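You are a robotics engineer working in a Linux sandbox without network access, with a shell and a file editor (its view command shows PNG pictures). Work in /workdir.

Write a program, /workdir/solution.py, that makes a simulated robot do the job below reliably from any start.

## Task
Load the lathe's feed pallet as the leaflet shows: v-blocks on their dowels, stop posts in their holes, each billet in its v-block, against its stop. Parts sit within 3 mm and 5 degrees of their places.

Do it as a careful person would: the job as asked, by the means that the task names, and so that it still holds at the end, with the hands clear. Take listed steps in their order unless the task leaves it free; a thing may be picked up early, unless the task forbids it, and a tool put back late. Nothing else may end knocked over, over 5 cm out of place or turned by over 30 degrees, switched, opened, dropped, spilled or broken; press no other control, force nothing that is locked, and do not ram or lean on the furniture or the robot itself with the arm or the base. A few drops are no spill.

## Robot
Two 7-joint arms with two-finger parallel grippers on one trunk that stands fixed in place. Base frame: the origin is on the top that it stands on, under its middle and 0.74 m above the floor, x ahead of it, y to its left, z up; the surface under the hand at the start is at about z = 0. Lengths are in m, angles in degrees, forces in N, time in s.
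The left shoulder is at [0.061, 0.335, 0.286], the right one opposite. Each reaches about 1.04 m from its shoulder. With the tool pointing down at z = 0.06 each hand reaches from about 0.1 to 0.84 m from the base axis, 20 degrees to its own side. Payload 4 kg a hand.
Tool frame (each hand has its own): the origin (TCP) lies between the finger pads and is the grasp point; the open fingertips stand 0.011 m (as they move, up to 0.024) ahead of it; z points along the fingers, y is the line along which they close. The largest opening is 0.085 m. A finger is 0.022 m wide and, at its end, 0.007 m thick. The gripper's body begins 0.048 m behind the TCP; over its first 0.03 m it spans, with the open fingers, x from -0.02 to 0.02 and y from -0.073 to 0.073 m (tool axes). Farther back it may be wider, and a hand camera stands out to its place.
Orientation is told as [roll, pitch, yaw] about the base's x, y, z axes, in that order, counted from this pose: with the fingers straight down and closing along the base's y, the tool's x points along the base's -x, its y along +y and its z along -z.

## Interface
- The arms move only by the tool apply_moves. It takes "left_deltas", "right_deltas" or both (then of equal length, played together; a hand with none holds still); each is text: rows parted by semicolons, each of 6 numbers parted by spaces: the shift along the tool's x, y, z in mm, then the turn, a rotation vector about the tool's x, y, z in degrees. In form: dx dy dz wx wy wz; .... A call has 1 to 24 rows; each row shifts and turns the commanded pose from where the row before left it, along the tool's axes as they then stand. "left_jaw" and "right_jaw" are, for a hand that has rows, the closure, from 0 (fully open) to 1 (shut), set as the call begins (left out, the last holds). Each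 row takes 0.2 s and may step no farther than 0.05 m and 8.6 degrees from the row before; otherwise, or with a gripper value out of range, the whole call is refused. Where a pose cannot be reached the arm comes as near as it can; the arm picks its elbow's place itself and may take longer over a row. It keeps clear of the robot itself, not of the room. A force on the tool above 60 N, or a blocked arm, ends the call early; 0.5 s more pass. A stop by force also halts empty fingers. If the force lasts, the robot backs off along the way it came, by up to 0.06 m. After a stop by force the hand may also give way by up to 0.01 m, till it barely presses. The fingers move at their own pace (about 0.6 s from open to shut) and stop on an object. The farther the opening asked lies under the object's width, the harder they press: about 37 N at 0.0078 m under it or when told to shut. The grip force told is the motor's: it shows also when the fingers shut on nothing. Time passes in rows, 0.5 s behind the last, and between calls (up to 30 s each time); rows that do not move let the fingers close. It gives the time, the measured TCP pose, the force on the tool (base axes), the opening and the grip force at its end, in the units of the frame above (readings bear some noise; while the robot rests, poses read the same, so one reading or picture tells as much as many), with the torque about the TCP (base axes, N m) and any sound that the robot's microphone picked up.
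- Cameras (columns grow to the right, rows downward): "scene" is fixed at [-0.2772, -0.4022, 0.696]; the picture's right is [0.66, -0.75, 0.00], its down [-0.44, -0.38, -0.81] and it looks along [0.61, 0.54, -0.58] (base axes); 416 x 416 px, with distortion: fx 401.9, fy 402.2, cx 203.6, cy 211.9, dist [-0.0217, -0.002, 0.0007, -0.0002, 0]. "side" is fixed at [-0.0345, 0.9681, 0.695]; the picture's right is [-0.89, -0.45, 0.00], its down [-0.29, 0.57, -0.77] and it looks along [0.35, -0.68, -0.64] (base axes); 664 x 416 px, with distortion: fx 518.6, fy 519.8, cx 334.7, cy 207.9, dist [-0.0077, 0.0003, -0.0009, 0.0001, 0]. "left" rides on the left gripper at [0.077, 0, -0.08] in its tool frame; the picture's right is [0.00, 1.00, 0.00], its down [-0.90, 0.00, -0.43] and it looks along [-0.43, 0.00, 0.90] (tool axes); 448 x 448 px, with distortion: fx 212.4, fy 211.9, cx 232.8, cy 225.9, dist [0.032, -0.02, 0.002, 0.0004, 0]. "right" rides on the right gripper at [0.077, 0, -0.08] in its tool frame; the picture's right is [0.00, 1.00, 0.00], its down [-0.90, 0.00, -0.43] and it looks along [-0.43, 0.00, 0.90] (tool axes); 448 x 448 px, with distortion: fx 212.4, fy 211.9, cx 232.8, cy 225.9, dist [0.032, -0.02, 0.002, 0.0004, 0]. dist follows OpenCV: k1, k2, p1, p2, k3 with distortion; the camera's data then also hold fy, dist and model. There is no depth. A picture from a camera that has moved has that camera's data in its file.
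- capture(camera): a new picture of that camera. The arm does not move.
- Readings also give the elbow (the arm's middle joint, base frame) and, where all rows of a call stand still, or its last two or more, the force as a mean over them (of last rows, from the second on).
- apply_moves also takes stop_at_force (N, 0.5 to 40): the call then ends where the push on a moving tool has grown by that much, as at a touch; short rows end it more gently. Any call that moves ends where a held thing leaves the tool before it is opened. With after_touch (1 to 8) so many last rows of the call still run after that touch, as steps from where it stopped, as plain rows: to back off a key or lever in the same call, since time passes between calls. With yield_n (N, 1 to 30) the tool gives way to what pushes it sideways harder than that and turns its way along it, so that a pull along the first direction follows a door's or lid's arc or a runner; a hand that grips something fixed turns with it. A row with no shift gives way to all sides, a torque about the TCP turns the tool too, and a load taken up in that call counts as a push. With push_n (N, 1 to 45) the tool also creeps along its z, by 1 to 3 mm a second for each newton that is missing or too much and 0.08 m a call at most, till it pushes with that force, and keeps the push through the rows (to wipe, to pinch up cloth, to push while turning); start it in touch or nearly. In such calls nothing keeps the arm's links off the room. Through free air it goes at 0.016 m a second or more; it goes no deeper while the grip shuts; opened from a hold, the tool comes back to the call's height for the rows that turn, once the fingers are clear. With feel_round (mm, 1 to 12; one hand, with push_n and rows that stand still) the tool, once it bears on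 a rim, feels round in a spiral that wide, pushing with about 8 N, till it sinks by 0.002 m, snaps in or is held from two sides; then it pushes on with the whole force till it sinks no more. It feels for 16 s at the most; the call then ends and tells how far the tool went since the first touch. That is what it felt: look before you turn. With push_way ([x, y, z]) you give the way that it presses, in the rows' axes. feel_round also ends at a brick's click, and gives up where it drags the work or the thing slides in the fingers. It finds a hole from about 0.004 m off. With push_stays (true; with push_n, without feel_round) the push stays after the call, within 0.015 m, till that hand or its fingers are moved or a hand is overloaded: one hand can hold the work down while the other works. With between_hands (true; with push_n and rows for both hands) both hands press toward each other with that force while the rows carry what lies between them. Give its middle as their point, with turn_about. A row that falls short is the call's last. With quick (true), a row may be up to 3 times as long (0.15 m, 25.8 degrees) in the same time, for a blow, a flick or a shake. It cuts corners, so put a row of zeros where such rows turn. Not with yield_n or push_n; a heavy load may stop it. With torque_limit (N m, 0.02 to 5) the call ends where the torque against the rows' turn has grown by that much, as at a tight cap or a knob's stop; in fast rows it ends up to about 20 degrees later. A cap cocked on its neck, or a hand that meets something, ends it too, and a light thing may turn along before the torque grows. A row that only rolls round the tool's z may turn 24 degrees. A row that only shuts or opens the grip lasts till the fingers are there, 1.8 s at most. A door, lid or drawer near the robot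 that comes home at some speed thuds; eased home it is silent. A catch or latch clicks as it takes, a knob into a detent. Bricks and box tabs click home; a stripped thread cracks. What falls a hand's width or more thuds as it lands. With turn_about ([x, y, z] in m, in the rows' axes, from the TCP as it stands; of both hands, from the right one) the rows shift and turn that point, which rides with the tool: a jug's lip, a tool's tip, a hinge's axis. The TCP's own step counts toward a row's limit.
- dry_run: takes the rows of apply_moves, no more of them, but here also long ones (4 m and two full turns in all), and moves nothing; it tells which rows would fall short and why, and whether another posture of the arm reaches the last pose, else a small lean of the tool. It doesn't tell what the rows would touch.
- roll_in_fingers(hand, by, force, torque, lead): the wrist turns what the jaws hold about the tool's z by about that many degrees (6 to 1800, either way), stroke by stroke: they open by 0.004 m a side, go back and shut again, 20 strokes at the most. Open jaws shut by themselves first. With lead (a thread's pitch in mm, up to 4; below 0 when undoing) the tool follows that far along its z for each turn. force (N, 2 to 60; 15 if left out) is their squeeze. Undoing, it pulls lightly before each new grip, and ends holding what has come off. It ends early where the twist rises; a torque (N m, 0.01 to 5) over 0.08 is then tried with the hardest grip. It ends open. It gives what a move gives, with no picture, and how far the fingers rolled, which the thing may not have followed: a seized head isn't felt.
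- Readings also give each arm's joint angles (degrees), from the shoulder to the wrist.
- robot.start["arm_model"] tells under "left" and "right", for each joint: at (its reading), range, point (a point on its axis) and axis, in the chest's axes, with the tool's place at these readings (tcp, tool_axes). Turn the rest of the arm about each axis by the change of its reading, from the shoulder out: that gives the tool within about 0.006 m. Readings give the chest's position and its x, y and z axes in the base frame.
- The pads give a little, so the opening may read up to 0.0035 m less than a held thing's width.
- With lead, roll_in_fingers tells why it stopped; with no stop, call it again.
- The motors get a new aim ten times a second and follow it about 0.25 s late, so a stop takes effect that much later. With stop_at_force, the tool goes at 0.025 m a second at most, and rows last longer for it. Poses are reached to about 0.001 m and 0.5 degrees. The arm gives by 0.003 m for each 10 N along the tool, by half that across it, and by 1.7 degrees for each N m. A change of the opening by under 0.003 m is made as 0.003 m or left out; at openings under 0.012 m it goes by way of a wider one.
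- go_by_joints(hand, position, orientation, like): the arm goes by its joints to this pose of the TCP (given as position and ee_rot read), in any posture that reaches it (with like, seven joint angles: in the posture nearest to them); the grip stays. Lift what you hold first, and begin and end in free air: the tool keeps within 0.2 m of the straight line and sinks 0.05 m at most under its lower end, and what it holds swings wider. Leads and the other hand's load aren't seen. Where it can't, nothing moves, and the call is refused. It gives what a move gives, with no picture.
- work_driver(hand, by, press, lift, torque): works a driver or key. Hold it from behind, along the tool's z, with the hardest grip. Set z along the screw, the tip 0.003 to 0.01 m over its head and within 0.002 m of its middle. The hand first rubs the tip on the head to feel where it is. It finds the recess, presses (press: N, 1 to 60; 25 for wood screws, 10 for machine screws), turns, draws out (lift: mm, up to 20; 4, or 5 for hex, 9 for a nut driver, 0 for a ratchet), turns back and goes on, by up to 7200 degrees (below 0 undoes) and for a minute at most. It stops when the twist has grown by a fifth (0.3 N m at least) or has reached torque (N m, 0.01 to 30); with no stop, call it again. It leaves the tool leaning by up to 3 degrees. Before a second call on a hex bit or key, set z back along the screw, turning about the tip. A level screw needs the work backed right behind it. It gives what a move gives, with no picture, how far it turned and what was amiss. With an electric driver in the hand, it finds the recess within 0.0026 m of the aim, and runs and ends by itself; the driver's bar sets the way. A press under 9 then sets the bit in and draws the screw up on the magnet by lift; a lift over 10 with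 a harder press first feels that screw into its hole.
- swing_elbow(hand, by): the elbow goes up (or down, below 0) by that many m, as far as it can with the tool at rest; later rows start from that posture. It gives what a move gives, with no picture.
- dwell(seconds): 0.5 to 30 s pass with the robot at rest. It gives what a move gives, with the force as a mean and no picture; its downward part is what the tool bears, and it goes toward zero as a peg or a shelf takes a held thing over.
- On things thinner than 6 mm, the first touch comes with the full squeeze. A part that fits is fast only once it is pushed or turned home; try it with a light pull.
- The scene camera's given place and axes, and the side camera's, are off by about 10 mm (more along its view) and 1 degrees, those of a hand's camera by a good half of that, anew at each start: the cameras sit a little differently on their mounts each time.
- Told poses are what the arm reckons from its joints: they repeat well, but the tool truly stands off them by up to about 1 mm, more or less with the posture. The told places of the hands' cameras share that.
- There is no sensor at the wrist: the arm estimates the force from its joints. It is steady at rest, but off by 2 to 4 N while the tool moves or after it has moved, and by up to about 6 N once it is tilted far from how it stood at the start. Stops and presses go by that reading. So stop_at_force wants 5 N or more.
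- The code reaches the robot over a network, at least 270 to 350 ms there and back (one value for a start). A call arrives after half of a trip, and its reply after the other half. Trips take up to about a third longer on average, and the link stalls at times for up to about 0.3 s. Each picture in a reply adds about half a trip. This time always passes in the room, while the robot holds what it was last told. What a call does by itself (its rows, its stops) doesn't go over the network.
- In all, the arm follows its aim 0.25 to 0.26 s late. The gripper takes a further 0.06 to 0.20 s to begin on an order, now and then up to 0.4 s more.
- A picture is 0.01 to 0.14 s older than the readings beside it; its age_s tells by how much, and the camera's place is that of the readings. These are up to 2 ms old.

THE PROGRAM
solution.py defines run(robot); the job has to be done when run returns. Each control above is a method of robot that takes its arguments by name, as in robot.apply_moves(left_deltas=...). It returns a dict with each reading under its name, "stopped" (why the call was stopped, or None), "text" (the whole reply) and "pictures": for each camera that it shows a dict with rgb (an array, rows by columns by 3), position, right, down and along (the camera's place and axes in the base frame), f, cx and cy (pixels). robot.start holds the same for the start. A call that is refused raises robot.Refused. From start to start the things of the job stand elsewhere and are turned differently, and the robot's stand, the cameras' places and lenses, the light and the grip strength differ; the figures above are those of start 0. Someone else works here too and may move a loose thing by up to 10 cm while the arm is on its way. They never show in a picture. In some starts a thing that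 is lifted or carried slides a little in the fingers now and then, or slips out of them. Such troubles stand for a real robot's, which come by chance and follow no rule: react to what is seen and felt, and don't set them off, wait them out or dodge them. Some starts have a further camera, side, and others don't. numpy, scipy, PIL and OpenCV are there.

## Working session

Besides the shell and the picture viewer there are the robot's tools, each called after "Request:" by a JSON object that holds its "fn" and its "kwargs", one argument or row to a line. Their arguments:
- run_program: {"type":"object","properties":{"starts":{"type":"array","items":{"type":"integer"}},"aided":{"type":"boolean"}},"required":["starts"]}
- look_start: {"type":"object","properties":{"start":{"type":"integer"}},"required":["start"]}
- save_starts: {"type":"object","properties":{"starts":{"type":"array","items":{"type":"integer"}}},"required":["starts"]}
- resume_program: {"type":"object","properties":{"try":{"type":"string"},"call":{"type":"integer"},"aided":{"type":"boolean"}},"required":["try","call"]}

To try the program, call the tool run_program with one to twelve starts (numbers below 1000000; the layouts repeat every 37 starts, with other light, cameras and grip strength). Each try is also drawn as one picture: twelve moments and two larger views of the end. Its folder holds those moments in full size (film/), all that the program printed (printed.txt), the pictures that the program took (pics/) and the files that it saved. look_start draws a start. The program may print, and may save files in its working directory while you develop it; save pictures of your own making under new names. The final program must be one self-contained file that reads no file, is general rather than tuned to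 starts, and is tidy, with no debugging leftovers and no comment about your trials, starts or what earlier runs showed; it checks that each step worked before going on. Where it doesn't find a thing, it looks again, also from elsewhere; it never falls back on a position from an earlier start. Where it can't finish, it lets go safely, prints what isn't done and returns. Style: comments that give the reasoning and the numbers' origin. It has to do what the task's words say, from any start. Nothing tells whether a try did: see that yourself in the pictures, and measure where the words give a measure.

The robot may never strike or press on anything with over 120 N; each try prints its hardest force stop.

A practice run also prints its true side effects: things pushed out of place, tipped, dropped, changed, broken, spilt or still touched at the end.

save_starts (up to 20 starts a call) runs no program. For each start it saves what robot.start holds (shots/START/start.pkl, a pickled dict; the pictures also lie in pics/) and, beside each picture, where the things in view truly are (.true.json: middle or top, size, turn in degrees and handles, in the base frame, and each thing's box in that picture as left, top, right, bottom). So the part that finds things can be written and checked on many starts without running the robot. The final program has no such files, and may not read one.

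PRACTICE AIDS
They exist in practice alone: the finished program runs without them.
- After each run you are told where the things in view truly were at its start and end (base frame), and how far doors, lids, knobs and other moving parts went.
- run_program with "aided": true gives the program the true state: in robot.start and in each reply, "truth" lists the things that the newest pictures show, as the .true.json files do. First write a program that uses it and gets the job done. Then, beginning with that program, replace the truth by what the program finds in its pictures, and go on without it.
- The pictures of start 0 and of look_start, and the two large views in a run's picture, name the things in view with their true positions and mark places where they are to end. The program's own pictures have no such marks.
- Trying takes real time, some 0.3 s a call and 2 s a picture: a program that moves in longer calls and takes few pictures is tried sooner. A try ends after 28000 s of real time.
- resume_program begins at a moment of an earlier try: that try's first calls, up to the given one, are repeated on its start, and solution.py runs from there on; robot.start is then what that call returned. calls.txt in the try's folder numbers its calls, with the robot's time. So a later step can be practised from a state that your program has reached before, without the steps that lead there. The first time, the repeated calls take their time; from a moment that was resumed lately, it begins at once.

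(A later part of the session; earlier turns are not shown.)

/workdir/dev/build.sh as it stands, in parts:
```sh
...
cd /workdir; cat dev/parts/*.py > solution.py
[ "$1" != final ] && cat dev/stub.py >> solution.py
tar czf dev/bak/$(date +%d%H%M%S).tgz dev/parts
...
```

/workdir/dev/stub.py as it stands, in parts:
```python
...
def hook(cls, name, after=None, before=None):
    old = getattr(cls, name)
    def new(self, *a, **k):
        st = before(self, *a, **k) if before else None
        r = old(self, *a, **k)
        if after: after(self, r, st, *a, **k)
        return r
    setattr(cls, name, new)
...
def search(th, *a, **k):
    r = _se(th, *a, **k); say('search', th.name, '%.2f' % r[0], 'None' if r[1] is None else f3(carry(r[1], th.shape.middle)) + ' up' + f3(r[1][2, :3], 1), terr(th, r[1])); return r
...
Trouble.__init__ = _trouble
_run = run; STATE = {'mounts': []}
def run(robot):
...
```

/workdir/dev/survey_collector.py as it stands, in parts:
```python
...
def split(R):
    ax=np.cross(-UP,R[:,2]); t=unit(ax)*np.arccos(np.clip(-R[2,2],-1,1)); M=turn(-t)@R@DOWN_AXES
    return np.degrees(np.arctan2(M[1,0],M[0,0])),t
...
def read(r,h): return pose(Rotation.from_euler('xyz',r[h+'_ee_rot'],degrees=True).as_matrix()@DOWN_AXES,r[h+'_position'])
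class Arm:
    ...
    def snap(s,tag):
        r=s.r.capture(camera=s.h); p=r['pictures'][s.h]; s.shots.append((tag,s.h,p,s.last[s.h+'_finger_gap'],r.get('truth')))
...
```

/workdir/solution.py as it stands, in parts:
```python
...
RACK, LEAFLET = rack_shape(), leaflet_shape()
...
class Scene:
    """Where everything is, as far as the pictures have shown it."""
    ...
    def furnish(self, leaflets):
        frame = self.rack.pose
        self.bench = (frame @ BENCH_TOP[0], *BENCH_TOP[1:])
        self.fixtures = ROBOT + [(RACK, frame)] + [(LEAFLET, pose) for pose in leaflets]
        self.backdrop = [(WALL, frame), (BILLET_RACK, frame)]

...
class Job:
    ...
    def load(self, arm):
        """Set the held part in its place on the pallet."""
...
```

Request:
{"fn": "run_program", "kwargs": {
  "starts": [3,4,6,7,8,9,10,12,13,21,24,30],
  "aided": true
}}

```text
start 3: the program ran to its end; ended at 831 s after 400 calls; force stops 0; side effects: none; picture: runs/017_start3/film.png
truly, at the start (base frame, m): pallet plate middle [0.273, 0.218, 0.015], turned 87.0 degrees; blue v-block middle [0.45, 0.497, 0.017], turned -128.0 degrees; stop post middle [0.465, 0.288, 0.038], turned -90.0 degrees; aluminium billet middle [0.38, -0.11, 0.034], turned -90.0 degrees; green v-block middle [0.309, 0.579, 0.013], turned 20.0 degrees; stop post middle [0.465, 0.244, 0.038], turned -90.0 degrees; copper billet middle [0.442, -0.11, 0.024], turned -90.0 degrees; red v-block middle [0.622, 0.546, 0.016], turned -48.0 degrees; stop post middle [0.465, 0.2, 0.038], turned -90.0 degrees; nylon billet middle [0.243, -0.208, 0.02], turned -93.0 degrees; yellow v-block middle [0.292, 0.487, 0.014], turned -95.0 degrees; stop post middle [0.465, 0.156, 0.038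], turned -90.0 degrees; steel billet middle [0.526, 0.013, 0.016], turned 23.0 degrees; white v-block middle [0.45, 0.361, 0.012], turned -114.0 degrees; stop post middle [0.465, 0.112, 0.038], turned -90.0 degrees; brass billet middle [0.318, -0.11, 0.022], turned -90.0 degrees
truly, at the end (base frame, m): pallet plate middle [0.273, 0.218, 0.015], turned 87.0 degrees; blue v-block middle [0.268, 0.066, 0.036], turned -93.0 degrees; stop post middle [0.216, 0.373, 0.039], turned -93.0 degrees; aluminium billet middle [0.268, 0.066, 0.065], turned 177.0 degrees; green v-block middle [0.272, 0.142, 0.032], turned -93.0 degrees; stop post middle [0.232, 0.297, 0.039], turned -3.0 degrees; copper billet middle [0.272, 0.142, 0.053], turned 177.0 degrees; red v-block middle [0.276, 0.218, 0.035], turned -93.0 degrees; stop post middle [0.207, 0.221, 0.039], turned 57.0 degrees; nylon billet middle [0.275, 0.218, 0.061], turned -3.0 degrees; yellow v-block middle [0.28, 0.294, 0.033], turned -93.0 degrees; stop post middle [0.224, 0.145, 0.039], turned -3.0 degrees; steel billet middle [0.28, 0.294, 0.056], turned 177.0 degrees; white v-block middle [0.284, 0.37, 0.031], turned -93.0 degrees; stop post middle [0.2, 0.07, 0.039], turned 177.0 degrees; brass billet middle [0.284, 0.37, 0.051], turned 177.0 degrees
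The pallet is loaded.

start 4: the program ran to its end; ended at 988 s after 462 calls; force stops 0; side effects: none; picture: runs/017_start4/film.png
truly, at the start (base frame, m): pallet plate middle [0.277, 0.112, 0.015], turned 102.0 degrees; blue v-block middle [0.401, 0.385, 0.017], turned -72.0 degrees; stop post middle [0.465, 0.188, 0.038], turned -90.0 degrees; aluminium billet middle [0.38, -0.21, 0.034], turned -90.0 degrees; green v-block middle [0.385, 0.559, 0.013], turned -26.0 degrees; stop post middle [0.465, 0.144, 0.038], turned -90.0 degrees; copper billet middle [0.473, -0.108, 0.014], turned -14.0 degrees; red v-block middle [0.514, 0.468, 0.016], turned -71.0 degrees; stop post middle [0.465, 0.1, 0.038], turned -90.0 degrees; nylon billet middle [0.256, -0.21, 0.031], turned -90.0 degrees; yellow v-block middle [0.183, 0.387, 0.014], turned 177.0 degrees; stop post middle [0.465, 0.056, 0.038], turned -90.0 degrees; steel billet middle [0.664, -0.193, 0.016], turned -135.0 degrees; white v-block middle [0.491, 0.276, 0.012], turned 125.0 degrees; stop post middle [0.465, 0.012, 0.038], turned -90.0 degrees; brass billet middle [0.318, -0.21, 0.022], turned -90.0 degrees
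truly, at the end (base frame, m): pallet plate middle [0.277, 0.112, 0.015], turned 102.0 degrees; blue v-block middle [0.312, -0.036, 0.036], turned -78.0 degrees; stop post middle [0.181, 0.247, 0.039], turned 31.0 degrees; aluminium billet middle [0.311, -0.036, 0.065], turned 12.0 degrees; green v-block middle [0.296, 0.039, 0.032], turned -78.0 degrees; stop post middle [0.216, 0.177, 0.039], turned 13.0 degrees; copper billet middle [0.295, 0.039, 0.053], turned -168.0 degrees; red v-block middle [0.28, 0.113, 0.035], turned -78.0 degrees; stop post middle [0.213, 0.099, 0.039], turned -78.0 degrees; nylon billet middle [0.279, 0.113, 0.061], turned 12.0 degrees; yellow v-block middle [0.264, 0.188, 0.033], turned 102.0 degrees; stop post middle [0.248, 0.028, 0.039], turned -17.0 degrees; steel billet middle [0.263, 0.187, 0.056], turned -168.0 degrees; white v-block middle [0.248, 0.262, 0.031], turned 102.0 degrees; stop post middle [0.245, -0.05, 0.039], turned 73.0 degrees; brass billet middle [0.25, 0.262, 0.051], turned -168.0 degrees
Trouble: the right hand fell short.
Trouble: the right hand fell short.
Trouble: the right hand fell short.
Trouble: the right hand was stopped in row 6 (right hand): the held thing left the tool; the commanded pose is now the measured one.
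Trouble: there is no way to take the stop post 3.
Trouble: there is no way to take the stop post 3.
Trouble: there is no way to take the stop post 3.
Trouble: there is no way to take the stop post 3.
Trouble: there is no way to take the stop post 3.
Trouble: there is no way to take the stop post 3.
Not done: stop post 3, brass billet

start 6: the program ran to its end; ended at 779 s after 381 calls; force stops 0; side effects: none; picture: runs/017_start6/film.png
truly, at the start (base frame, m): pallet plate middle [0.278, 0.111, 0.015], turned -82.0 degrees; blue v-block middle [0.441, 0.397, 0.017], turned -97.0 degrees; stop post middle [0.465, 0.188, 0.038], turned -90.0 degrees; aluminium billet middle [0.38, -0.21, 0.034], turned -90.0 degrees; green v-block middle [0.224, 0.517, 0.013], turned -54.0 degrees; stop post middle [0.465, 0.144, 0.038], turned -90.0 degrees; copper billet middle [0.481, -0.081, 0.014], turned -85.0 degrees; red v-block middle [0.463, 0.523, 0.016], turned 62.0 degrees; stop post middle [0.465, 0.1, 0.038], turned -90.0 degrees; nylon billet middle [0.256, -0.21, 0.031], turned -90.0 degrees; yellow v-block middle [0.2, 0.393, 0.014], turned 82.0 degrees; stop post middle [0.465, 0.056, 0.038], turned -90.0 degrees; steel billet middle [0.632, -0.172, 0.016], turned -164.0 degrees; white v-block middle [0.464, 0.285, 0.012], turned 37.0 degrees; stop post middle [0.465, 0.012, 0.038], turned -90.0 degrees; brass billet middle [0.318, -0.21, 0.022], turned -90.0 degrees
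truly, at the end (base frame, m): pallet plate middle [0.278, 0.111, 0.015], turned -82.0 degrees; blue v-block middle [0.253, 0.261, 0.036], turned -82.0 degrees; stop post middle [0.366, -0.029, 0.039], turned -113.0 degrees; aluminium billet middle [0.254, 0.262, 0.065], turned -172.0 degrees; green v-block middle [0.264, 0.186, 0.032], turned -82.0 degrees; stop post middle [0.335, 0.043, 0.039], turned -113.0 degrees; copper billet middle [0.263, 0.186, 0.053], turned -172.0 degrees; red v-block middle [0.275, 0.111, 0.035], turned 98.0 degrees; stop post middle [0.343, 0.121, 0.039], turned 157.0 degrees; nylon billet middle [0.276, 0.111, 0.061], turned 8.0 degrees; yellow v-block middle [0.286, 0.036, 0.033], turned 98.0 degrees; stop post middle [0.312, 0.194, 0.039], turned -112.0 degrees; steel billet middle [0.288, 0.036, 0.056], turned -172.0 degrees; white v-block middle [0.298, -0.04, 0.031], turned -81.0 degrees; stop post middle [0.321, 0.271, 0.039], turned -115.0 degrees; brass billet middle [0.298, -0.04, 0.051], turned 8.0 degrees
The pallet is loaded.

start 7: the program ran to its end; ended at 750 s after 366 calls; force stops 0; side effects: none; picture: runs/017_start7/film.png
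truly, at the start (base frame, m): pallet plate middle [0.267, 0.181, 0.015], turned -111.0 degrees; blue v-block middle [0.468, 0.498, 0.017], turned -92.0 degrees; stop post middle [0.465, 0.288, 0.038], turned -90.0 degrees; aluminium billet middle [0.38, -0.11, 0.034], turned -90.0 degrees; green v-block middle [0.356, 0.466, 0.013], turned 172.0 degrees; stop post middle [0.465, 0.244, 0.038], turned -90.0 degrees; copper billet middle [0.442, -0.11, 0.024], turned -90.0 degrees; red v-block middle [0.541, 0.603, 0.016], turned -24.0 degrees; stop post middle [0.465, 0.2, 0.038], turned -90.0 degrees; nylon billet middle [0.159, -0.097, 0.02], turned -28.0 degrees; yellow v-block middle [0.213, 0.459, 0.014], turned -94.0 degrees; stop post middle [0.465, 0.156, 0.038], turned -90.0 degrees; steel billet middle [0.516, 0.022, 0.016], turned -48.0 degrees; white v-block middle [0.476, 0.382, 0.012], turned -143.0 degrees; stop post middle [0.465, 0.112, 0.038], turned -90.0 degrees; brass billet middle [0.318, -0.11, 0.022], turned -90.0 degrees
truly, at the end (base frame, m): pallet plate middle [0.267, 0.181, 0.015], turned -111.0 degrees; blue v-block middle [0.319, 0.323, 0.036], turned -111.0 degrees; stop post middle [0.273, 0.015, 0.039], turned -140.0 degrees; aluminium billet middle [0.32, 0.323, 0.065], turned -21.0 degrees; green v-block middle [0.292, 0.252, 0.032], turned 69.0 degrees; stop post middle [0.282, 0.093, 0.039], turned -111.0 degrees; copper billet middle [0.292, 0.252, 0.053], turned 159.0 degrees; red v-block middle [0.263, 0.182, 0.035], turned -111.0 degrees; stop post middle [0.328, 0.157, 0.039], turned 158.0 degrees; nylon billet middle [0.264, 0.182, 0.061], turned -21.0 degrees; yellow v-block middle [0.236, 0.111, 0.033], turned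 -111.0 degrees; stop post middle [0.336, 0.235, 0.039], turned -141.0 degrees; steel billet middle [0.237, 0.111, 0.056], turned 159.0 degrees; white v-block middle [0.209, 0.041, 0.031], turned -111.0 degrees; stop post middle [0.383, 0.298, 0.039], turned -51.0 degrees; brass billet middle [0.21, 0.04, 0.051], turned 159.0 degrees
The pallet is loaded.

start 8: the program ran to its end; ended at 747 s after 376 calls; force stops 0; side effects: none; picture: runs/017_start8/film.png
truly, at the start (base frame, m): pallet plate middle [0.248, -0.018, 0.015], turned 71.0 degrees; blue v-block middle [0.557, 0.279, 0.017], turned 52.0 degrees; stop post middle [0.465, 0.088, 0.038], turned -90.0 degrees; aluminium billet middle [0.38, -0.31, 0.034], turned -90.0 degrees; green v-block middle [0.451, 0.355, 0.013], turned -71.0 degrees; stop post middle [0.465, 0.044, 0.038], turned -90.0 degrees; copper billet middle [0.442, -0.31, 0.024], turned -90.0 degrees; red v-block middle [0.625, 0.388, 0.016], turned 162.0 degrees; stop post middle [0.465, 0.0, 0.038], turned -90.0 degrees; nylon billet middle [0.256, -0.31, 0.031], turned -90.0 degrees; yellow v-block middle [0.332, 0.315, 0.014], turned 50.0 degrees; stop post middle [0.465, -0.044, 0.038], turned -90.0 degrees; steel billet middle [0.504, -0.176, 0.016], turned 93.0 degrees; white v-block middle [0.441, 0.223, 0.012], turned 1.0 degrees; stop post middle [0.465, -0.088, 0.038], turned -90.0 degrees; brass billet middle [0.318, -0.31, 0.022], turned -90.0 degrees
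truly, at the end (base frame, m): pallet plate middle [0.248, -0.018, 0.015], turned 71.0 degrees; blue v-block middle [0.2, -0.162, 0.036], turned 71.0 degrees; stop post middle [0.236, 0.148, 0.039], turned -79.0 degrees; aluminium billet middle [0.201, -0.163, 0.065], turned -19.0 degrees; green v-block middle [0.226, -0.09, 0.032], turned -109.0 degrees; stop post middle [0.23, 0.069, 0.039], turned -49.0 degrees; copper billet middle [0.225, -0.09, 0.053], turned 161.0 degrees; red v-block middle [0.251, -0.019, 0.035], turned -109.0 degrees; stop post middle [0.186, 0.004, 0.039], turned 11.0 degrees; nylon billet middle [0.25, -0.019, 0.061], turned -19.0 degrees; yellow v-block middle [0.276, 0.054, 0.033], turned 71.0 degrees; stop post middle [0.179, -0.074, 0.039], turned 41.0 degrees; steel billet middle [0.276, 0.054, 0.056], turned 161.0 degrees; white v-block middle [0.3, 0.125, 0.031], turned 71.0 degrees; stop post middle [0.136, -0.14, 0.039], turned -19.0 degrees; brass billet middle [0.301, 0.125, 0.051], turned -19.0 degrees
The pallet is loaded.

start 9: the program ran to its end; ended at 812 s after 401 calls; force stops 0; side effects: none; picture: runs/017_start9/film.png
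truly, at the start (base frame, m): pallet plate middle [0.269, 0.114, 0.015], turned -86.0 degrees; blue v-block middle [0.495, 0.396, 0.017], turned -107.0 degrees; stop post middle [0.415, 0.188, 0.038], turned -90.0 degrees; aluminium billet middle [0.33, -0.21, 0.034], turned -90.0 degrees; green v-block middle [0.147, 0.536, 0.013], turned 92.0 degrees; stop post middle [0.415, 0.144, 0.038], turned -90.0 degrees; copper billet middle [0.44, -0.112, 0.014], turned 69.0 degrees; red v-block middle [0.402, 0.563, 0.016], turned 47.0 degrees; stop post middle [0.415, 0.1, 0.038], turned -90.0 degrees; nylon billet middle [0.122, -0.126, 0.02], turned 105.0 degrees; yellow v-block middle [0.327, 0.402, 0.014], turned -42.0 degrees; stop post middle [0.415, 0.056, 0.038], turned -90.0 degrees; steel billet middle [0.454, -0.21, 0.027], turned -90.0 degrees; white v-block middle [0.429, 0.295, 0.012], turned -86.0 degrees; stop post middle [0.415, 0.012, 0.038], turned -90.0 degrees; brass billet middle [0.268, -0.21, 0.022], turned -90.0 degrees
truly, at the end (base frame, m): pallet plate middle [0.269, 0.114, 0.015], turned -86.0 degrees; blue v-block middle [0.256, 0.266, 0.036], turned -86.0 degrees; stop post middle [0.344, -0.033, 0.039], turned -176.0 degrees; aluminium billet middle [0.257, 0.266, 0.065], turned -176.0 degrees; green v-block middle [0.261, 0.19, 0.032], turned 94.0 degrees; stop post middle [0.32, 0.041, 0.039], turned -176.0 degrees; copper billet middle [0.261, 0.19, 0.053], turned -176.0 degrees; red v-block middle [0.266, 0.114, 0.035], turned 94.0 degrees; stop post middle [0.334, 0.118, 0.039], turned 64.0 degrees; nylon billet middle [0.266, 0.114, 0.061], turned -176.0 degrees; yellow v-block middle [0.271, 0.038, 0.033], turned -87.0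 degrees; stop post middle [0.309, 0.193, 0.039], turned -116.0 degrees; steel billet middle [0.272, 0.038, 0.056], turned 3.0 degrees; white v-block middle [0.276, -0.038, 0.031], turned 94.0 degrees; stop post middle [0.324, 0.27, 0.039], turned 63.0 degrees; brass billet middle [0.276, -0.038, 0.051], turned -176.0 degrees
Trouble: lifting the aluminium billet, the hand was stopped in row 7 (right hand): the held thing left the tool; the commanded pose is now the measured one.
The pallet is loaded.

start 10: the program ran to its end; ended at 877 s after 409 calls; force stops 0; side effects: none; picture: runs/017_start10/film.png
truly, at the start (base frame, m): pallet plate middle [0.248, 0.078, 0.015], turned -96.0 degrees; blue v-block middle [0.399, 0.413, 0.017], turned -95.0 degrees; stop post middle [0.415, 0.188, 0.038], turned -90.0 degrees; aluminium billet middle [0.33, -0.21, 0.034], turned -90.0 degrees; green v-block middle [0.185, 0.519, 0.013], turned -142.0 degrees; stop post middle [0.415, 0.144, 0.038], turned -90.0 degrees; copper billet middle [0.453, -0.098, 0.014], turned -42.0 degrees; red v-block middle [0.489, 0.509, 0.016], turned -96.0 degrees; stop post middle [0.415, 0.1, 0.038], turned -90.0 degrees; nylon billet middle [0.052, -0.217, 0.02], turned -84.0 degrees; yellow v-block middle [0.245, 0.34, 0.014], turned -49.0 degrees; stop post middle [0.415, 0.056, 0.038], turned -90.0 degrees; steel billet middle [0.513, -0.217, 0.021], turned 22.0 degrees; white v-block middle [0.416, 0.278, 0.012], turned -74.0 degrees; stop post middle [0.415, 0.012, 0.038], turned -90.0 degrees; brass billet middle [0.268, -0.21, 0.022], turned -90.0 degrees
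truly, at the end (base frame, m): pallet plate middle [0.248, 0.078, 0.015], turned -96.0 degrees; blue v-block middle [0.261, 0.23, 0.036], turned -96.0 degrees; stop post middle [0.297, -0.079, 0.039], turned 144.0 degrees; aluminium billet middle [0.261, 0.23, 0.065], turned 174.0 degrees; green v-block middle [0.253, 0.154, 0.032], turned 84.0 degrees; stop post middle [0.286, -0.002, 0.039], turned -96.0 degrees; copper billet middle [0.254, 0.154, 0.053], turned -6.0 degrees; red v-block middle [0.245, 0.079, 0.035], turned -96.0 degrees; stop post middle [0.314, 0.071, 0.039], turned -155.0 degrees; nylon billet middle [0.246, 0.079, 0.061], turned 174.0 degrees; yellow v-block middle [0.237, 0.003, 0.033], turned 84.0 degrees; stop post middle [0.302, 0.149, 0.039], turned 174.0 degrees; steel billet middle [0.237, 0.003, 0.056], turned 174.0 degrees; white v-block middle [0.229, -0.072, 0.031], turned 84.0 degrees; stop post middle [0.33, 0.223, 0.039], turned 174.0 degrees; brass billet middle [0.23, -0.072, 0.051], turned -6.0 degrees
Trouble: lifting the white v-block, the hand was stopped in row 7 (right hand): the held thing left the tool; the commanded pose is now the measured one.
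The pallet is loaded.

start 12: the program ran to its end; ended at 829 s after 401 calls; force stops 0; side effects: none; picture: runs/017_start12/film.png
truly, at the start (base frame, m): pallet plate middle [0.293, 0.124, 0.015], turned -84.0 degrees; blue v-block middle [0.52, 0.38, 0.017], turned -87.0 degrees; stop post middle [0.465, 0.188, 0.038], turned -90.0 degrees; aluminium billet middle [0.38, -0.21, 0.034], turned -90.0 degrees; green v-block middle [0.364, 0.609, 0.013], turned -105.0 degrees; stop post middle [0.465, 0.144, 0.038], turned -90.0 degrees; copper billet middle [0.442, -0.21, 0.024], turned -90.0 degrees; red v-block middle [0.538, 0.458, 0.016], turned -73.0 degrees; stop post middle [0.465, 0.1, 0.038], turned -90.0 degrees; nylon billet middle [0.127, -0.11, 0.02], turned 37.0 degrees; yellow v-block middle [0.298, 0.451, 0.014], turned -84.0 degrees; stop post middle [0.465, 0.056, 0.038], turned -90.0 degrees; steel billet middle [0.471, -0.098, 0.016], turned -108.0 degrees; white v-block middle [0.456, 0.284, 0.012], turned 5.0 degrees; stop post middle [0.465, 0.012, 0.038], turned -90.0 degrees; brass billet middle [0.318, -0.21, 0.022], turned -90.0 degrees
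truly, at the end (base frame, m): pallet plate middle [0.293, 0.124, 0.015], turned -84.0 degrees; blue v-block middle [0.274, 0.274, 0.036], turned -84.0 degrees; stop post middle [0.376, -0.02, 0.039], turned -114.0 degrees; aluminium billet middle [0.274, 0.274, 0.065], turned -174.0 degrees; stop post middle [0.347, 0.053, 0.039], turned -142.0 degrees; copper billet middle [0.283, 0.199, 0.053], turned -174.0 degrees; red v-block middle [0.291, 0.123, 0.035], turned -84.0 degrees; stop post middle [0.359, 0.131, 0.039], turned -114.0 degrees; nylon billet middle [0.291, 0.123, 0.061], turned -174.0 degrees; yellow v-block middle [0.299, 0.048, 0.033], turned -85.0 degrees; stop post middle [0.331, 0.204, 0.039], turned -144.0 degrees; steel billet middle [0.298, 0.048, 0.056], turned -175.0 degrees; white v-block middle [0.307, -0.028, 0.031], turned -84.0 degrees; stop post middle [0.342, 0.282, 0.039], turned -114.0 degrees; brass billet middle [0.309, -0.028, 0.051], turned 6.0 degrees
Trouble: lifting the green v-block, the hand was stopped in row 6 (left hand): the held thing left the tool; the commanded pose is now the measured one.
The pallet is loaded.

start 13: the program ran to its end; ended at 664 s after 279 calls; force stops 0; side effects: none; picture: runs/017_start13/film.png
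truly, at the start (base frame, m): pallet plate middle [0.222, 0.216, 0.015], turned 95.0 degrees; blue v-block middle [0.448, 0.471, 0.017], turned -100.0 degrees; stop post middle [0.465, 0.288, 0.038], turned -90.0 degrees; aluminium billet middle [0.341, -0.098, 0.032], turned -100.0 degrees; green v-block middle [0.342, 0.693, 0.013], turned -106.0 degrees; stop post middle [0.465, 0.244, 0.038], turned -90.0 degrees; copper billet middle [0.512, -0.219, 0.014], turned -40.0 degrees; red v-block middle [0.511, 0.592, 0.016], turned -20.0 degrees; stop post middle [0.465, 0.2, 0.038], turned -90.0 degrees; nylon billet middle [0.208, -0.216, 0.02], turned -2.0 degrees; yellow v-block middle [0.31, 0.48, 0.014], turned -71.0 degrees; stop post middle [0.465, 0.156, 0.038], turned -90.0 degrees; steel billet middle [0.595, -0.103, 0.016], turned -48.0 degrees; white v-block middle [0.405, 0.384, 0.012], turned -83.0 degrees; stop post middle [0.465, 0.112, 0.038], turned -90.0 degrees; brass billet middle [0.289, -0.265, 0.013], turned 178.0 degrees
truly, at the end (base frame, m): pallet plate middle [0.222, 0.216, 0.015], turned 95.0 degrees; blue v-block middle [0.239, 0.064, 0.036], turned -85.0 degrees; stop post middle [0.144, 0.362, 0.039], turned -25.0 degrees; aluminium billet middle [0.341, -0.098, 0.032], turned -100.0 degrees; green v-block middle [0.232, 0.14, 0.032], turned -85.0 degrees; stop post middle [0.183, 0.265, 0.027], turned 65.0 degrees; copper billet middle [0.512, -0.219, 0.014], turned -40.0 degrees; red v-block middle [0.226, 0.216, 0.035], turned -85.0 degrees; stop post middle [0.157, 0.21, 0.039], turned 35.0 degrees; nylon billet middle [0.208, -0.216, 0.02], turned -2.0 degrees; yellow v-block middle [0.219, 0.292, 0.033], turned -85.0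 degrees; stop post middle [0.184, 0.137, 0.039], turned 5.0 degrees; steel billet middle [0.595, -0.103, 0.016], turned -48.0 degrees; white v-block middle [0.211, 0.367, 0.031], turned -85.0 degrees; stop post middle [0.171, 0.059, 0.039], turned 156.0 degrees; brass billet middle [0.289, -0.265, 0.013], turned 178.0 degrees
Trouble: the stop post 4 is not where it was.
Trouble: there is no way to take the stop post 4.
Trouble: there is no way to take the stop post 4.
Trouble: there is no way to take the stop post 4.
Trouble: there is no way to take the stop post 4.
Not done: stop post 4, aluminium billet, nylon billet, brass billet, copper billet, steel billet

start 21: the program ran to its end; ended at 1067 s after 386 calls; force stops 0; side effects: none; picture: runs/017_start21/film.png
truly, at the start (base frame, m): pallet plate middle [0.266, 0.201, 0.015], turned -80.0 degrees; blue v-block middle [0.416, 0.485, 0.017], turned -112.0 degrees; stop post middle [0.465, 0.288, 0.038], turned -90.0 degrees; aluminium billet middle [0.38, -0.11, 0.034], turned -90.0 degrees; green v-block middle [0.315, 0.604, 0.013], turned 104.0 degrees; stop post middle [0.465, 0.244, 0.038], turned -90.0 degrees; copper billet middle [0.492, -0.014, 0.014], turned -73.0 degrees; red v-block middle [0.556, 0.528, 0.016], turned 15.0 degrees; stop post middle [0.465, 0.2, 0.038], turned -90.0 degrees; nylon billet middle [0.121, -0.275, 0.02], turned 134.0 degrees; yellow v-block middle [0.237, 0.484, 0.014], turned 125.0 degrees; stop post middle [0.465, 0.156, 0.038], turned -90.0 degrees; steel billet middle [0.602, -0.077, 0.016], turned -67.0 degrees; white v-block middle [0.442, 0.382, 0.012], turned 37.0 degrees; stop post middle [0.465, 0.112, 0.038], turned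 -90.0 degrees; brass billet middle [0.318, -0.11, 0.022], turned -90.0 degrees
truly, at the end (base frame, m): pallet plate middle [0.266, 0.201, 0.015], turned -80.0 degrees; blue v-block middle [0.236, 0.35, 0.036], turned -80.0 degrees; stop post middle [0.358, 0.063, 0.039], turned -169.0 degrees; aluminium billet middle [0.236, 0.35, 0.065], turned -170.0 degrees; green v-block middle [0.25, 0.275, 0.032], turned 100.0 degrees; stop post middle [0.325, 0.134, 0.039], turned -170.0 degrees; copper billet middle [0.492, -0.014, 0.014], turned -73.0 degrees; red v-block middle [0.263, 0.2, 0.035], turned -79.0 degrees; stop post middle [0.33, 0.213, 0.039], turned -140.0 degrees; nylon billet middle [0.111, -0.283, 0.02], turned 132.0 degrees; yellow v-block middle [0.277, 0.125, 0.033], turned 100.0 degrees; stop post middle [0.297, 0.284, 0.039], turned -169.0 degrees; steel billet middle [0.602, -0.077, 0.016], turned -67.0 degrees; white v-block middle [0.291, 0.051, 0.031], turned 100.0 degrees; stop post middle [0.303, 0.362, 0.039], turned -79.0 degrees; brass billet middle [0.291, 0.051, 0.051], turned -170.0 degrees
Trouble: lifting the aluminium billet, the hand was stopped in row 7 (right hand): the held thing left the tool; the commanded pose is now the measured one.
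Trouble: held as it is, the aluminium billet cannot be set down there.
Trouble: the fingers did not close on the nylon billet as they should.
Trouble: there is no way to take the nylon billet.
Trouble: there is no way to take the nylon billet.
Trouble: there is no way to take the nylon billet.
Trouble: there is no way to take the nylon billet.
Trouble: there is no way to take the nylon billet.
Trouble: there is no way to take the nylon billet.
Not done: nylon billet, copper billet, steel billet

start 24: the program ran to its end; ended at 848 s after 413 calls; force stops 0; side effects: none; picture: runs/017_start24/film.png
truly, at the start (base frame, m): pallet plate middle [0.223, 0.166, 0.015], turned -86.0 degrees; blue v-block middle [0.477, 0.399, 0.017], turned -97.0 degrees; stop post middle [0.415, 0.238, 0.038], turned -90.0 degrees; aluminium billet middle [0.33, -0.16, 0.034], turned -90.0 degrees; green v-block middle [0.285, 0.541, 0.013], turned -1.0 degrees; stop post middle [0.415, 0.194, 0.038], turned -90.0 degrees; copper billet middle [0.392, -0.16, 0.024], turned -90.0 degrees; red v-block middle [0.439, 0.552, 0.016], turned 47.0 degrees; stop post middle [0.415, 0.15, 0.038], turned -90.0 degrees; nylon billet middle [0.126, -0.18, 0.02], turned 130.0 degrees; yellow v-block middle [0.143, 0.426, 0.014], turned 166.0 degrees; stop post middle [0.415, 0.106, 0.038], turned -90.0 degrees; steel billet middle [0.454, -0.206, 0.023], turned -92.0 degrees; white v-block middle [0.413, 0.313, 0.012], turned -161.0 degrees; stop post middle [0.415, 0.062, 0.038], turned -90.0 degrees; brass billet middle [0.247, -0.135, 0.021], turned 78.0 degrees
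truly, at the end (base frame, m): pallet plate middle [0.223, 0.166, 0.015], turned -86.0 degrees; blue v-block middle [0.209, 0.317, 0.036], turned -85.0 degrees; stop post middle [0.3, 0.019, 0.039], turned -85.0 degrees; aluminium billet middle [0.209, 0.317, 0.065], turned -175.0 degrees; green v-block middle [0.215, 0.241, 0.032], turned -86.0 degrees; stop post middle [0.275, 0.093, 0.039], turned -87.0 degrees; copper billet middle [0.215, 0.241, 0.053], turned -176.0 degrees; red v-block middle [0.221, 0.165, 0.035], turned 95.0 degrees; stop post middle [0.288, 0.171, 0.039], turned -86.0 degrees; nylon billet middle [0.22, 0.165, 0.061], turned -175.0 degrees; yellow v-block middle [0.226, 0.09, 0.033], turned 95.0 degrees; stop post middle [0.263, 0.245, 0.039], turned -176.0 degrees; steel billet middle [0.227, 0.09, 0.055], turned 5.0 degrees; white v-block middle [0.232, 0.013, 0.031], turned -86.0 degrees; stop post middle [0.277, 0.323, 0.039], turned -145.0 degrees; brass billet middle [0.232, 0.013, 0.051], turned 4.0 degrees
Trouble: lifting the aluminium billet, the hand was stopped in row 7 (right hand): the held thing left the tool; the commanded pose is now the measured one.
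The pallet is loaded.

start 30: the program ran to its end; ended at 765 s after 374 calls; force stops 0; side effects: none; picture: runs/017_start30/film.png
truly, at the start (base frame, m): pallet plate middle [0.246, 0.2, 0.015], turned 92.0 degrees; blue v-block middle [0.597, 0.458, 0.017], turned -21.0 degrees; stop post middle [0.465, 0.288, 0.038], turned -90.0 degrees; aluminium billet middle [0.411, -0.192, 0.023], turned 19.0 degrees; green v-block middle [0.329, 0.697, 0.013], turned 172.0 degrees; stop post middle [0.465, 0.244, 0.038], turned -90.0 degrees; copper billet middle [0.474, -0.034, 0.014], turned 63.0 degrees; red v-block middle [0.438, 0.646, 0.016], turned -165.0 degrees; stop post middle [0.465, 0.2, 0.038], turned -90.0 degrees; nylon billet middle [0.256, -0.092, 0.031], turned -91.0 degrees; yellow v-block middle [0.273, 0.495, 0.014], turned -52.0 degrees; stop post middle [0.465, 0.156, 0.038], turned -90.0 degrees; steel billet middle [0.622, -0.138, 0.016], turned -61.0 degrees; white v-block middle [0.501, 0.371, 0.012], turned 135.0 degrees; stop post middle [0.465, 0.112, 0.038], turned -90.0 degrees; brass billet middle [0.318, -0.11, 0.022], turned -90.0 degrees
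truly, at the end (base frame, m): pallet plate middle [0.246, 0.2, 0.015], turned 92.0 degrees; blue v-block middle [0.253, 0.048, 0.036], turned 92.0 degrees; stop post middle [0.175, 0.35, 0.039], turned -58.0 degrees; aluminium billet middle [0.253, 0.048, 0.065], turned 2.0 degrees; green v-block middle [0.251, 0.124, 0.032], turned 92.0 degrees; stop post middle [0.197, 0.275, 0.039], turned 31.0 degrees; copper billet middle [0.25, 0.124, 0.053], turned -178.0 degrees; red v-block middle [0.249, 0.2, 0.035], turned -88.0 degrees; stop post middle [0.18, 0.198, 0.039], turned 2.0 degrees; nylon billet middle [0.248, 0.2, 0.061], turned -178.0 degrees; yellow v-block middle [0.246, 0.276, 0.033], turned -88.0 degrees; stop post middle [0.202, 0.122, 0.039], turned -89.0 degrees; steel billet middle [0.246, 0.276, 0.056], turned -178.0 degrees; white v-block middle [0.244, 0.352, 0.031], turned 92.0 degrees; stop post middle [0.185, 0.046, 0.039], turned -147.0 degrees; brass billet middle [0.244, 0.352, 0.051], turned 2.0 degrees
The pallet is loaded.
```

```bash
cd /workdir; cat > dev/brief.py <<'EOF'
import sys,glob,re
# brief.py RUN [starts]: only the notable lines
for d in sorted(glob.glob(f'/workdir/runs/{sys.argv[1]}_start*'),key=lambda d:int(d.split('start')[1])):
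    s=d.split('start')[1]
    if len(sys.argv)>2 and s not in sys.argv[2:]: continue
    print('==',s)
    last=None
    for l in open(d+'/log.txt'):
        l=l.rstrip(); keep=any(k in l for k in ('TROUBLE','NOT SEATED','HUNT','ASIDE','FEEL','GONE','Error','File','cpu','SOUND'))
        m=re.search(r'TRUESLIDE.*world \(([^)]*)\)',l)
        if m and sum(float(x)**2 for x in m.group(1).split())>3.5**2: keep=True
        m=re.search(r'(refit|inhand|pallet|stopgap).* err\(([^)]*)\)',l)
        if m and sum(float(x)**2 for x in m.group(2).split())>3**2: keep=True
        m=re.search(r'search.* err\(([^)]*)\)',l)
        if m and sum(float(x)**2 for x in m.group(1).split())>12**2 or 'search' in l and 'None' in l: keep=True
        m=re.search(r'plan [a-z -]*\d? (\d+\.\d+|inf)',l)
        if m and float(m.group(1))>6: keep=True
        if keep and l.split(' ',2)[-1]!=last: print(' ',l[:150]); last=l.split(' ',2)[-1]
EOF
python3 dev/brief.py 017
```

```text
== 3
  344 704s NOT SEATED copper billet 2.1mm 0.8deg
  400 830s cpu 77
== 4
  30 52s search pallet 0.50 (268.3 110.9 11.4) up(0.0 0.0 1.0) err(-8.7 -1.1 -3.6) tilt 0
  98 218s TRUESLIDE red v-block world (0.6 1.3 -3.6) tool (1.4 -1.2 3.4) tilt 1 foot/top [0.075, 0.107]
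  100 221s TRUESLIDE red v-block world (0.9 1.2 -3.8) tool (1.6 -1.0 3.7) tilt 0 foot/top [0.038, 0.07]
  109 234s plan yellow v-block 6.08 right [0.59, 78.93, 0.03, 3.3, -24.78, 187.6] (0.048, 0.064, False)
  137 289s TROUBLE the right hand fell short
  138 291s plan yellow v-block 6.49 left [0.27, 60.76, 0.03, -15.22, 31.52, 205.77] (0.048, 0.064, False)
  145 313s refit yellow v-block 0.77 moved(2.7 1.5 -1.3)0.5deg err(1.1 -2.8 -0.4) tilt 0
  155 339s TROUBLE the right hand fell short
  156 341s plan yellow v-block 6.41 left [0.27, 60.74, 0.03, -15.52, 31.37, 206.32] (0.048, 0.064, False)
  279 580s inhand stop post 5 0.66/0.70 moved(4.7 -0.1 3.2)0.5deg err(3.6 -4.6 6.2) tilt 0 gap 16.0
  279 580s TRUESLIDE stop post 5 world (-0.4 1.1 -9.4) tool (-1.1 -0.5 9.4) tilt 0 foot/top [0.057, 0.122]
  281 583s inhand stop post 5 0.66/0.66 moved(-0.3 0.4 -0.2)3.2deg err(2.8 -4.7 6.9) tilt 1 gap 16.0
  281 583s TRUESLIDE stop post 5 world (-0.1 1.3 -9.9) tool (-1.0 -0.8 9.9) tilt 1 foot/top [0.02, 0.085]
  285 588s TROUBLE the right hand fell short
  286 590s ASIDE stop post 5
  290 600s inhand stop post 5 0.77/0.77 moved(-0.9 0.0 -0.5)2.0deg err(-3.6 -4.0 7.0) tilt 2 gap 16.0
  290 600s TRUESLIDE stop post 5 world (1.5 0.9 -9.3) tool (-2.1 -0.8 9.2) tilt 2 foot/top [0.053, 0.118]
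  400 821s SOUND heard: thud
  400 821s TROUBLE the right hand was stopped in row 6 (right hand): the held thing left the tool; the commanded pose is now the measured one
  401 822s HUNT copper billet
  460 947s NOT SEATED stop post 3 0.4mm 0.3deg
  460 947s NOT SEATED brass billet 2.5mm 0.3deg
  460 947s plan stop post 3 inf
  460 947s TROUBLE there is no way to take the stop post 3
  460 947s plan stop post 3 inf
  460 947s TROUBLE there is no way to take the stop post 3
  460 947s plan stop post 3 inf
  460 947s TROUBLE there is no way to take the stop post 3
  460 947s plan stop post 3 inf
  460 947s TROUBLE there is no way to take the stop post 3
  460 947s plan stop post 3 inf
  460 947s TROUBLE there is no way to take the stop post 3
  460 947s plan stop post 3 inf
  460 947s TROUBLE there is no way to take the stop post 3
  462 988s cpu 1625
== 6
  30 54s search pallet 0.50 (277.2 119.8 12.4) up(-0.0 -0.0 1.0) err(-0.8 8.8 -2.6) tilt 0
  379 768s refit brass billet 0.73 moved(1.4 -0.9 -0.9)1.0deg err(0.9 -0.6 -2.8) tilt 5
  381 779s cpu 74
== 7
  30 54s search pallet 0.54 (264.4 182.2 10.9) up(-0.0 -0.0 1.0) err(-2.6 1.2 -4.1) tilt 0
  366 749s cpu 73
== 8
  30 66s search pallet 0.39 (245.6 -15.8 6.9) up(0.0 -0.0 1.0) err(-2.4 2.2 -8.1) tilt 0
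  376 747s cpu 71
== 9
  30 66s search pallet 0.43 (276.3 123.3 15.4) up(0.0 -0.0 1.0) err(7.3 9.3 0.4) tilt 0
  54 146s GONE blue v-block
  147 312s TRUESLIDE white v-block world (1.9 0.0 -14.5) tool (3.9 0.1 14.1) tilt 2 foot/top [0.064, 0.092]
  150 320s TRUESLIDE white v-block world (-1.0 -0.2 -14.6) tool (2.6 -0.0 14.4) tilt 1 foot/top [0.078, 0.104]
  152 322s TRUESLIDE white v-block world (-1.3 0.2 -15.1) tool (2.7 0.5 14.9) tilt 1 foot/top [0.037, 0.064]
  271 537s TROUBLE lifting the aluminium billet, the hand was stopped in row 7 (right hand): the held thing left the tool; the commanded pose is now the
  272 539s HUNT aluminium billet
  401 812s cpu 78
== 10
  129 297s TRUESLIDE yellow v-block world (0.4 -0.9 -4.8) tool (-1.2 -0.8 4.7) tilt 6 foot/top [0.07, 0.106]
  131 300s TRUESLIDE yellow v-block world (0.5 -0.8 -5.0) tool (-0.9 -0.8 4.9) tilt 2 foot/top [0.037, 0.067]
  149 332s TROUBLE lifting the white v-block, the hand was stopped in row 7 (right hand): the held thing left the tool; the commanded pose is now the me
  150 335s HUNT white v-block
  409 877s cpu 85
== 12
  30 66s search pallet 0.39 (299.6 127.9 33.4) up(0.0 -0.0 1.0) err(6.6 3.9 18.4) tilt 0
  79 192s TROUBLE lifting the green v-block, the hand was stopped in row 6 (left hand): the held thing left the tool; the commanded pose is now the meas
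  80 195s HUNT green v-block
  129 296s GONE yellow v-block
  284 578s inhand aluminium billet 0.60/0.61 moved(0.0 0.4 0.1)0.8deg err(-1.1 0.6 3.0) tilt 6 gap 44.9
  286 580s inhand aluminium billet 0.58/0.62 moved(-0.4 0.2 -0.4)1.8deg err(-1.7 0.7 2.7) tilt 5 gap 44.9
  357 733s inhand copper billet 0.73/0.74 moved(1.7 0.2 1.4)2.7deg err(-2.9 0.5 2.8) tilt 7 gap 27.7
  357 733s TRUESLIDE copper billet world (1.2 -0.5 -4.2) tool (-1.2 -0.6 4.1) tilt 7 foot/top [0.093, 0.126]
  359 735s inhand copper billet 0.63/0.63 moved(0.6 0.1 0.4)0.9deg err(-4.7 1.1 3.2) tilt 7 gap 27.7
  359 735s TRUESLIDE copper billet world (2.5 -1.1 -5.1) tool (-2.2 -1.4 5.2) tilt 7 foot/top [0.048, 0.082]
  401 829s cpu 83
== 13
  30 55s search pallet 0.34 (219.8 218.7 16.6) up(0.0 0.0 1.0) err(-2.2 2.7 1.6) tilt 0
  228 478s inhand stop post 4 0.49/0.80 moved(7.2 0.4 4.6)3.8deg err(5.3 0.8 6.2) tilt 1 gap 16.0
  228 478s TRUESLIDE stop post 4 world (1.2 -0.6 -11.6) tool (2.7 0.8 11.4) tilt 1 foot/top [0.054, 0.119]
  230 482s inhand stop post 4 0.70/0.70 moved(-0.1 -0.1 -0.1)0.3deg err(5.0 -1.9 6.5) tilt 4 gap 16.0
  230 482s TRUESLIDE stop post 4 world (1.0 -1.1 -11.4) tool (2.2 0.6 11.3) tilt 4 foot/top [0.06, 0.126]
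  232 484s inhand stop post 4 0.68/0.70 moved(0.3 -0.0 0.2)0.7deg err(4.8 -1.4 6.7) tilt 4 gap 16.0
  232 484s TRUESLIDE stop post 4 world (1.6 -1.7 -11.8) tool (2.9 1.0 11.7) tilt 4 foot/top [0.019, 0.085]
  241 499s refit stop post 4 0.33 moved(1.5 -1.7 -1.0)0.9deg err(-11.2 21.7 11.6) tilt 90
  241 499s NOT SEATED stop post 4 0.2mm 0.0deg
  244 503s search stop post 4 0.22 None
  244 503s GONE stop post 4
  244 503s TROUBLE the stop post 4 is not where it was
  244 503s HUNT stop post 4
  250 526s search stop post 4 0.31 (174.2 267.3 17.1) up(-1.0 -0.0 -0.0) err(-8.8 2.3 -9.9) tilt 90
  250 526s plan stop post 4 inf
  275 602s TROUBLE there is no way to take the stop post 4
  276 620s plan stop post 4 inf
  276 620s TROUBLE there is no way to take the stop post 4
  276 620s plan stop post 4 inf
  276 620s TROUBLE there is no way to take the stop post 4
  276 620s plan stop post 4 inf
  276 620s TROUBLE there is no way to take the stop post 4
  279 664s cpu 135
== 21
  30 52s search pallet 0.43 (261.2 207.6 4.5) up(0.0 -0.0 1.0) err(-4.8 6.6 -10.5) tilt 0
  267 539s TROUBLE lifting the aluminium billet, the hand was stopped in row 7 (right hand): the held thing left the tool; the commanded pose is now the
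  268 541s HUNT aluminium billet
  275 560s search aluminium billet 0.47 (384.0 -97.7 17.2) up(-1.0 -0.0 -0.1) err(4.0 -3.7 -16.8) tilt 26
  275 560s GONE aluminium billet
  279 566s refit aluminium billet 0.51 moved(0.8 0.1 -1.3)3.7deg err(4.9 -3.7 -18.1) tilt 26
  286 583s inhand aluminium billet 0.28/0.44 moved(-5.8 -0.1 -4.5)14.1deg err(9.7 1.8 -14.4) tilt 26 gap 44.6
  286 583s TRUESLIDE aluminium billet world (-4.1 -0.8 19.1) tool (3.9 -0.1 -19.1) tilt 26 foot/top [0.112, 0.175]
  286 583s TROUBLE held as it is, the aluminium billet cannot be set down there
  287 586s ASIDE aluminium billet
  290 595s inhand aluminium billet 0.43/0.43 moved(0.0 -0.1 0.0)0.2deg err(0.9 -7.4 -16.2) tilt 29 gap 44.6
  290 595s TRUESLIDE aluminium billet world (-1.0 0.7 19.3) tool (5.2 -1.0 -18.6) tilt 29 foot/top [0.054, 0.141]
  317 645s NOT SEATED aluminium billet 2.5mm 0.1deg
  340 685s plan nylon billet 15.28 right [0.29, -13.66, 0.04, 13.06, 45.92, 139.45] (0.04, 0.047, False)
  363 753s plan nylon billet 15.27 right [0.29, -13.66, 0.04, 13.06, 45.92, 139.45] (0.04, 0.047, False)
  368 791s plan nylon billet 15.29 right [0.29, -13.94, 0.04, 12.83, 45.98, 139.73] (0.04, 0.047, False)
  372 828s TROUBLE the fingers did not close on the nylon billet as they should
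  373 831s plan nylon billet 15.69 right [0.29, -13.94, 0.04, 12.83, 45.98, 319.73] (0.04, 0.047, False)
  379 871s plan nylon billet inf
  379 871s TROUBLE there is no way to take the nylon billet
  380 904s plan nylon billet inf
  380 904s TROUBLE there is no way to take the nylon billet
  381 935s plan nylon billet inf
  381 935s TROUBLE there is no way to take the nylon billet
  382 967s plan nylon billet inf
  382 967s TROUBLE there is no way to take the nylon billet
  383 998s plan nylon billet inf
  383 998s TROUBLE there is no way to take the nylon billet
  384 1029s plan nylon billet inf
  384 1029s TROUBLE there is no way to take the nylon billet
  386 1066s cpu 574
== 24
  30 66s search pallet 0.45 (225.1 172.2 14.3) up(0.0 -0.0 1.0) err(2.1 6.2 -0.7) tilt 0
  140 308s inhand yellow v-block 0.79/0.79 moved(-0.3 0.0 0.4)0.1deg err(-3.0 -0.5 -0.6) tilt 0 gap 48.0
  155 329s inhand yellow v-block 0.79/0.79 moved(-0.1 0.0 0.0)0.1deg err(-2.9 -0.3 -1.1) tilt 1 gap 48.0
  276 549s TROUBLE lifting the aluminium billet, the hand was stopped in row 7 (right hand): the held thing left the tool; the commanded pose is now the
  277 551s HUNT aluminium billet
  413 848s cpu 79
== 30
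  30 54s search pallet 0.40 (239.6 190.2 13.9) up(0.0 0.0 1.0) err(-6.4 -9.8 -1.1) tilt 0
  374 764s cpu 76
```

```bash
cd /workdir; python3 - <<'EOF'
s=open('dev/stub.py').read()
s=s.replace("_run = run; STATE = {'mounts': []}","""def snap(job, tag, part):
    S = job.scene
    STATE['snaps'].append(dict(call=len(REC.calls), tag=tag, part=S.parts.index(part), pallet=S.pallet.pose, rack=S.rack.pose, leaflets=[T for s, T in S.fixtures if s is LEAFLET],
        parts=[(p.pose, p.done, p.held, list(p.failures)) for p in S.parts], side=job.working.side, grip=job.working.grip, grip0=getattr(job.working, 'grip0', None), width=job.working.width))
_ji = Job.__init__
def _jinit(s, r): _ji(s, r); globals()['JOB'] = s
Job.__init__ = _jinit
hook(Job, 'measure_load', None, lambda s, arm, v: snap(s, 'inhand', arm.load))
hook(Job, 'plan', None, lambda s, p: snap(s, 'plan', p))
hook(Job, 'hunt', None, lambda s, p: snap(s, 'hunt', p))
hook(Scene, 'seated', None, lambda s, p, v: snap(JOB, 'seated', p))
hook(Scene, 'refit', None, lambda s, p, *a: snap(JOB, 'refit', p))
_run = run; STATE = {'mounts': [], 'snaps': []}""")
open('dev/stub.py','w').write(s)
EOF
cat > dev/replay.py <<'EOF'
# replay.py RUN...: run the run's own program on its recorded replies, with the present overlay, to get snapshots
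import sys,os,pickle,glob,cv2
for run in sys.argv[1:]:
    d='/workdir/runs/'+run; C=pickle.load(open(d+'/calls.pkl','rb'))
    src=open(d+'/solution.py').read().split('# ---- DEV OVERLAY')[0]+open('/workdir/dev/stub.py').read()
    fs=iter(sorted((f for f in glob.glob(d+'/pics/*.png') if '/000_' not in f),key=lambda f:int(f.split('/')[-1].split('_')[0])))
    class Robot:
        class Refused(Exception): pass
        start=pickle.load(open('/workdir/shots/%d/start.pkl'%(int(run.split('start')[1])%37),'rb')); i=0
        def __getattr__(s,n):
            def f(**k):
                m,_,r=C[s.i]; s.i+=1; assert m==n,(s.i,m,n)
                if n=='capture': r['pictures'][k['camera']]['rgb']=cv2.imread(next(fs))[...,::-1]
                if s.i>int(os.environ.get('UPTO',9999)): raise RuntimeError
                return r
            return f
    os.makedirs('/tmp/rp/'+run,exist_ok=True); os.chdir('/tmp/rp/'+run); G={'__name__':'x'}; exec(compile(src,'s','exec'),G); G['TRIES']=3; G['run'](Robot())
    os.system(f'cp state.pkl {d}/state.pkl; wc -l log.txt {d}/log.txt | head -2; diff log.txt {d}/log.txt | wc -l')
EOF
cat >> dev/rec.py <<'EOF'
def snaps(R,tag=None): return [s for s in pickle.load(open(R.d+'/state.pkl','rb'))['snaps'] if tag in (None,s['tag'])]
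_S=[]
def restore(s):
    if not _S: _S.append(Scene())
    S=_S[0]; S.pallet.pose,S.rack.pose=s['pallet'],s['rack']; S.furnish(s['leaflets'])
    for p,q in zip(S.parts,s['parts']): p.pose,p.done,p.held,p.failures=q
    return S,S.parts[s['part']]
EOF
export OMP_NUM_THREADS=1 OPENBLAS_NUM_THREADS=1
(UPTO=459 python3 dev/replay.py 017_start4 017_start9 017_start10 017_start3 017_start6 > /tmp/r1.txt 2>&1 &) ; UPTO=372 python3 dev/replay.py 017_start21 > /tmp/r2.txt 2>&1; python3 dev/replay.py 017_start12 017_start13 017_start24 >> /tmp/r2.txt 2>&1; cat /tmp/r1.txt /tmp/r2.txt | cut -c1-150
```

```text
  293 log.txt
  308 /workdir/runs/017_start4/log.txt
wc: write error: Broken pipe
45
  274 log.txt
  274 /workdir/runs/017_start9/log.txt
4
  267 log.txt
  267 /workdir/runs/017_start10/log.txt
4
  171 log.txt
  240 /workdir/runs/017_start21/log.txt
75
Trouble: lifting the aluminium billet, the hand was stopped in row 7 (right hand): the held thing left the tool; the commanded pose is now the measure
Trouble: held as it is, the aluminium billet cannot be set down there.
Not done: aluminium billet, nylon billet, brass billet, copper billet, steel billet
  272 log.txt
  272 /workdir/runs/017_start12/log.txt
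4
  159 log.txt
  166 /workdir/runs/017_start13/log.txt
13
  276 log.txt
  276 /workdir/runs/017_start24/log.txt
4
Trouble: lifting the green v-block, the hand was stopped in row 6 (left hand): the held thing left the tool; the commanded pose is now the measured on
The pallet is loaded.
Trouble: the stop post 4 is not where it was.
Not done: stop post 4, aluminium billet, nylon billet, brass billet, copper billet, steel billet
Trouble: lifting the aluminium billet, the hand was stopped in row 7 (right hand): the held thing left the tool; the commanded pose is now the measure
The pallet is loaded.
```

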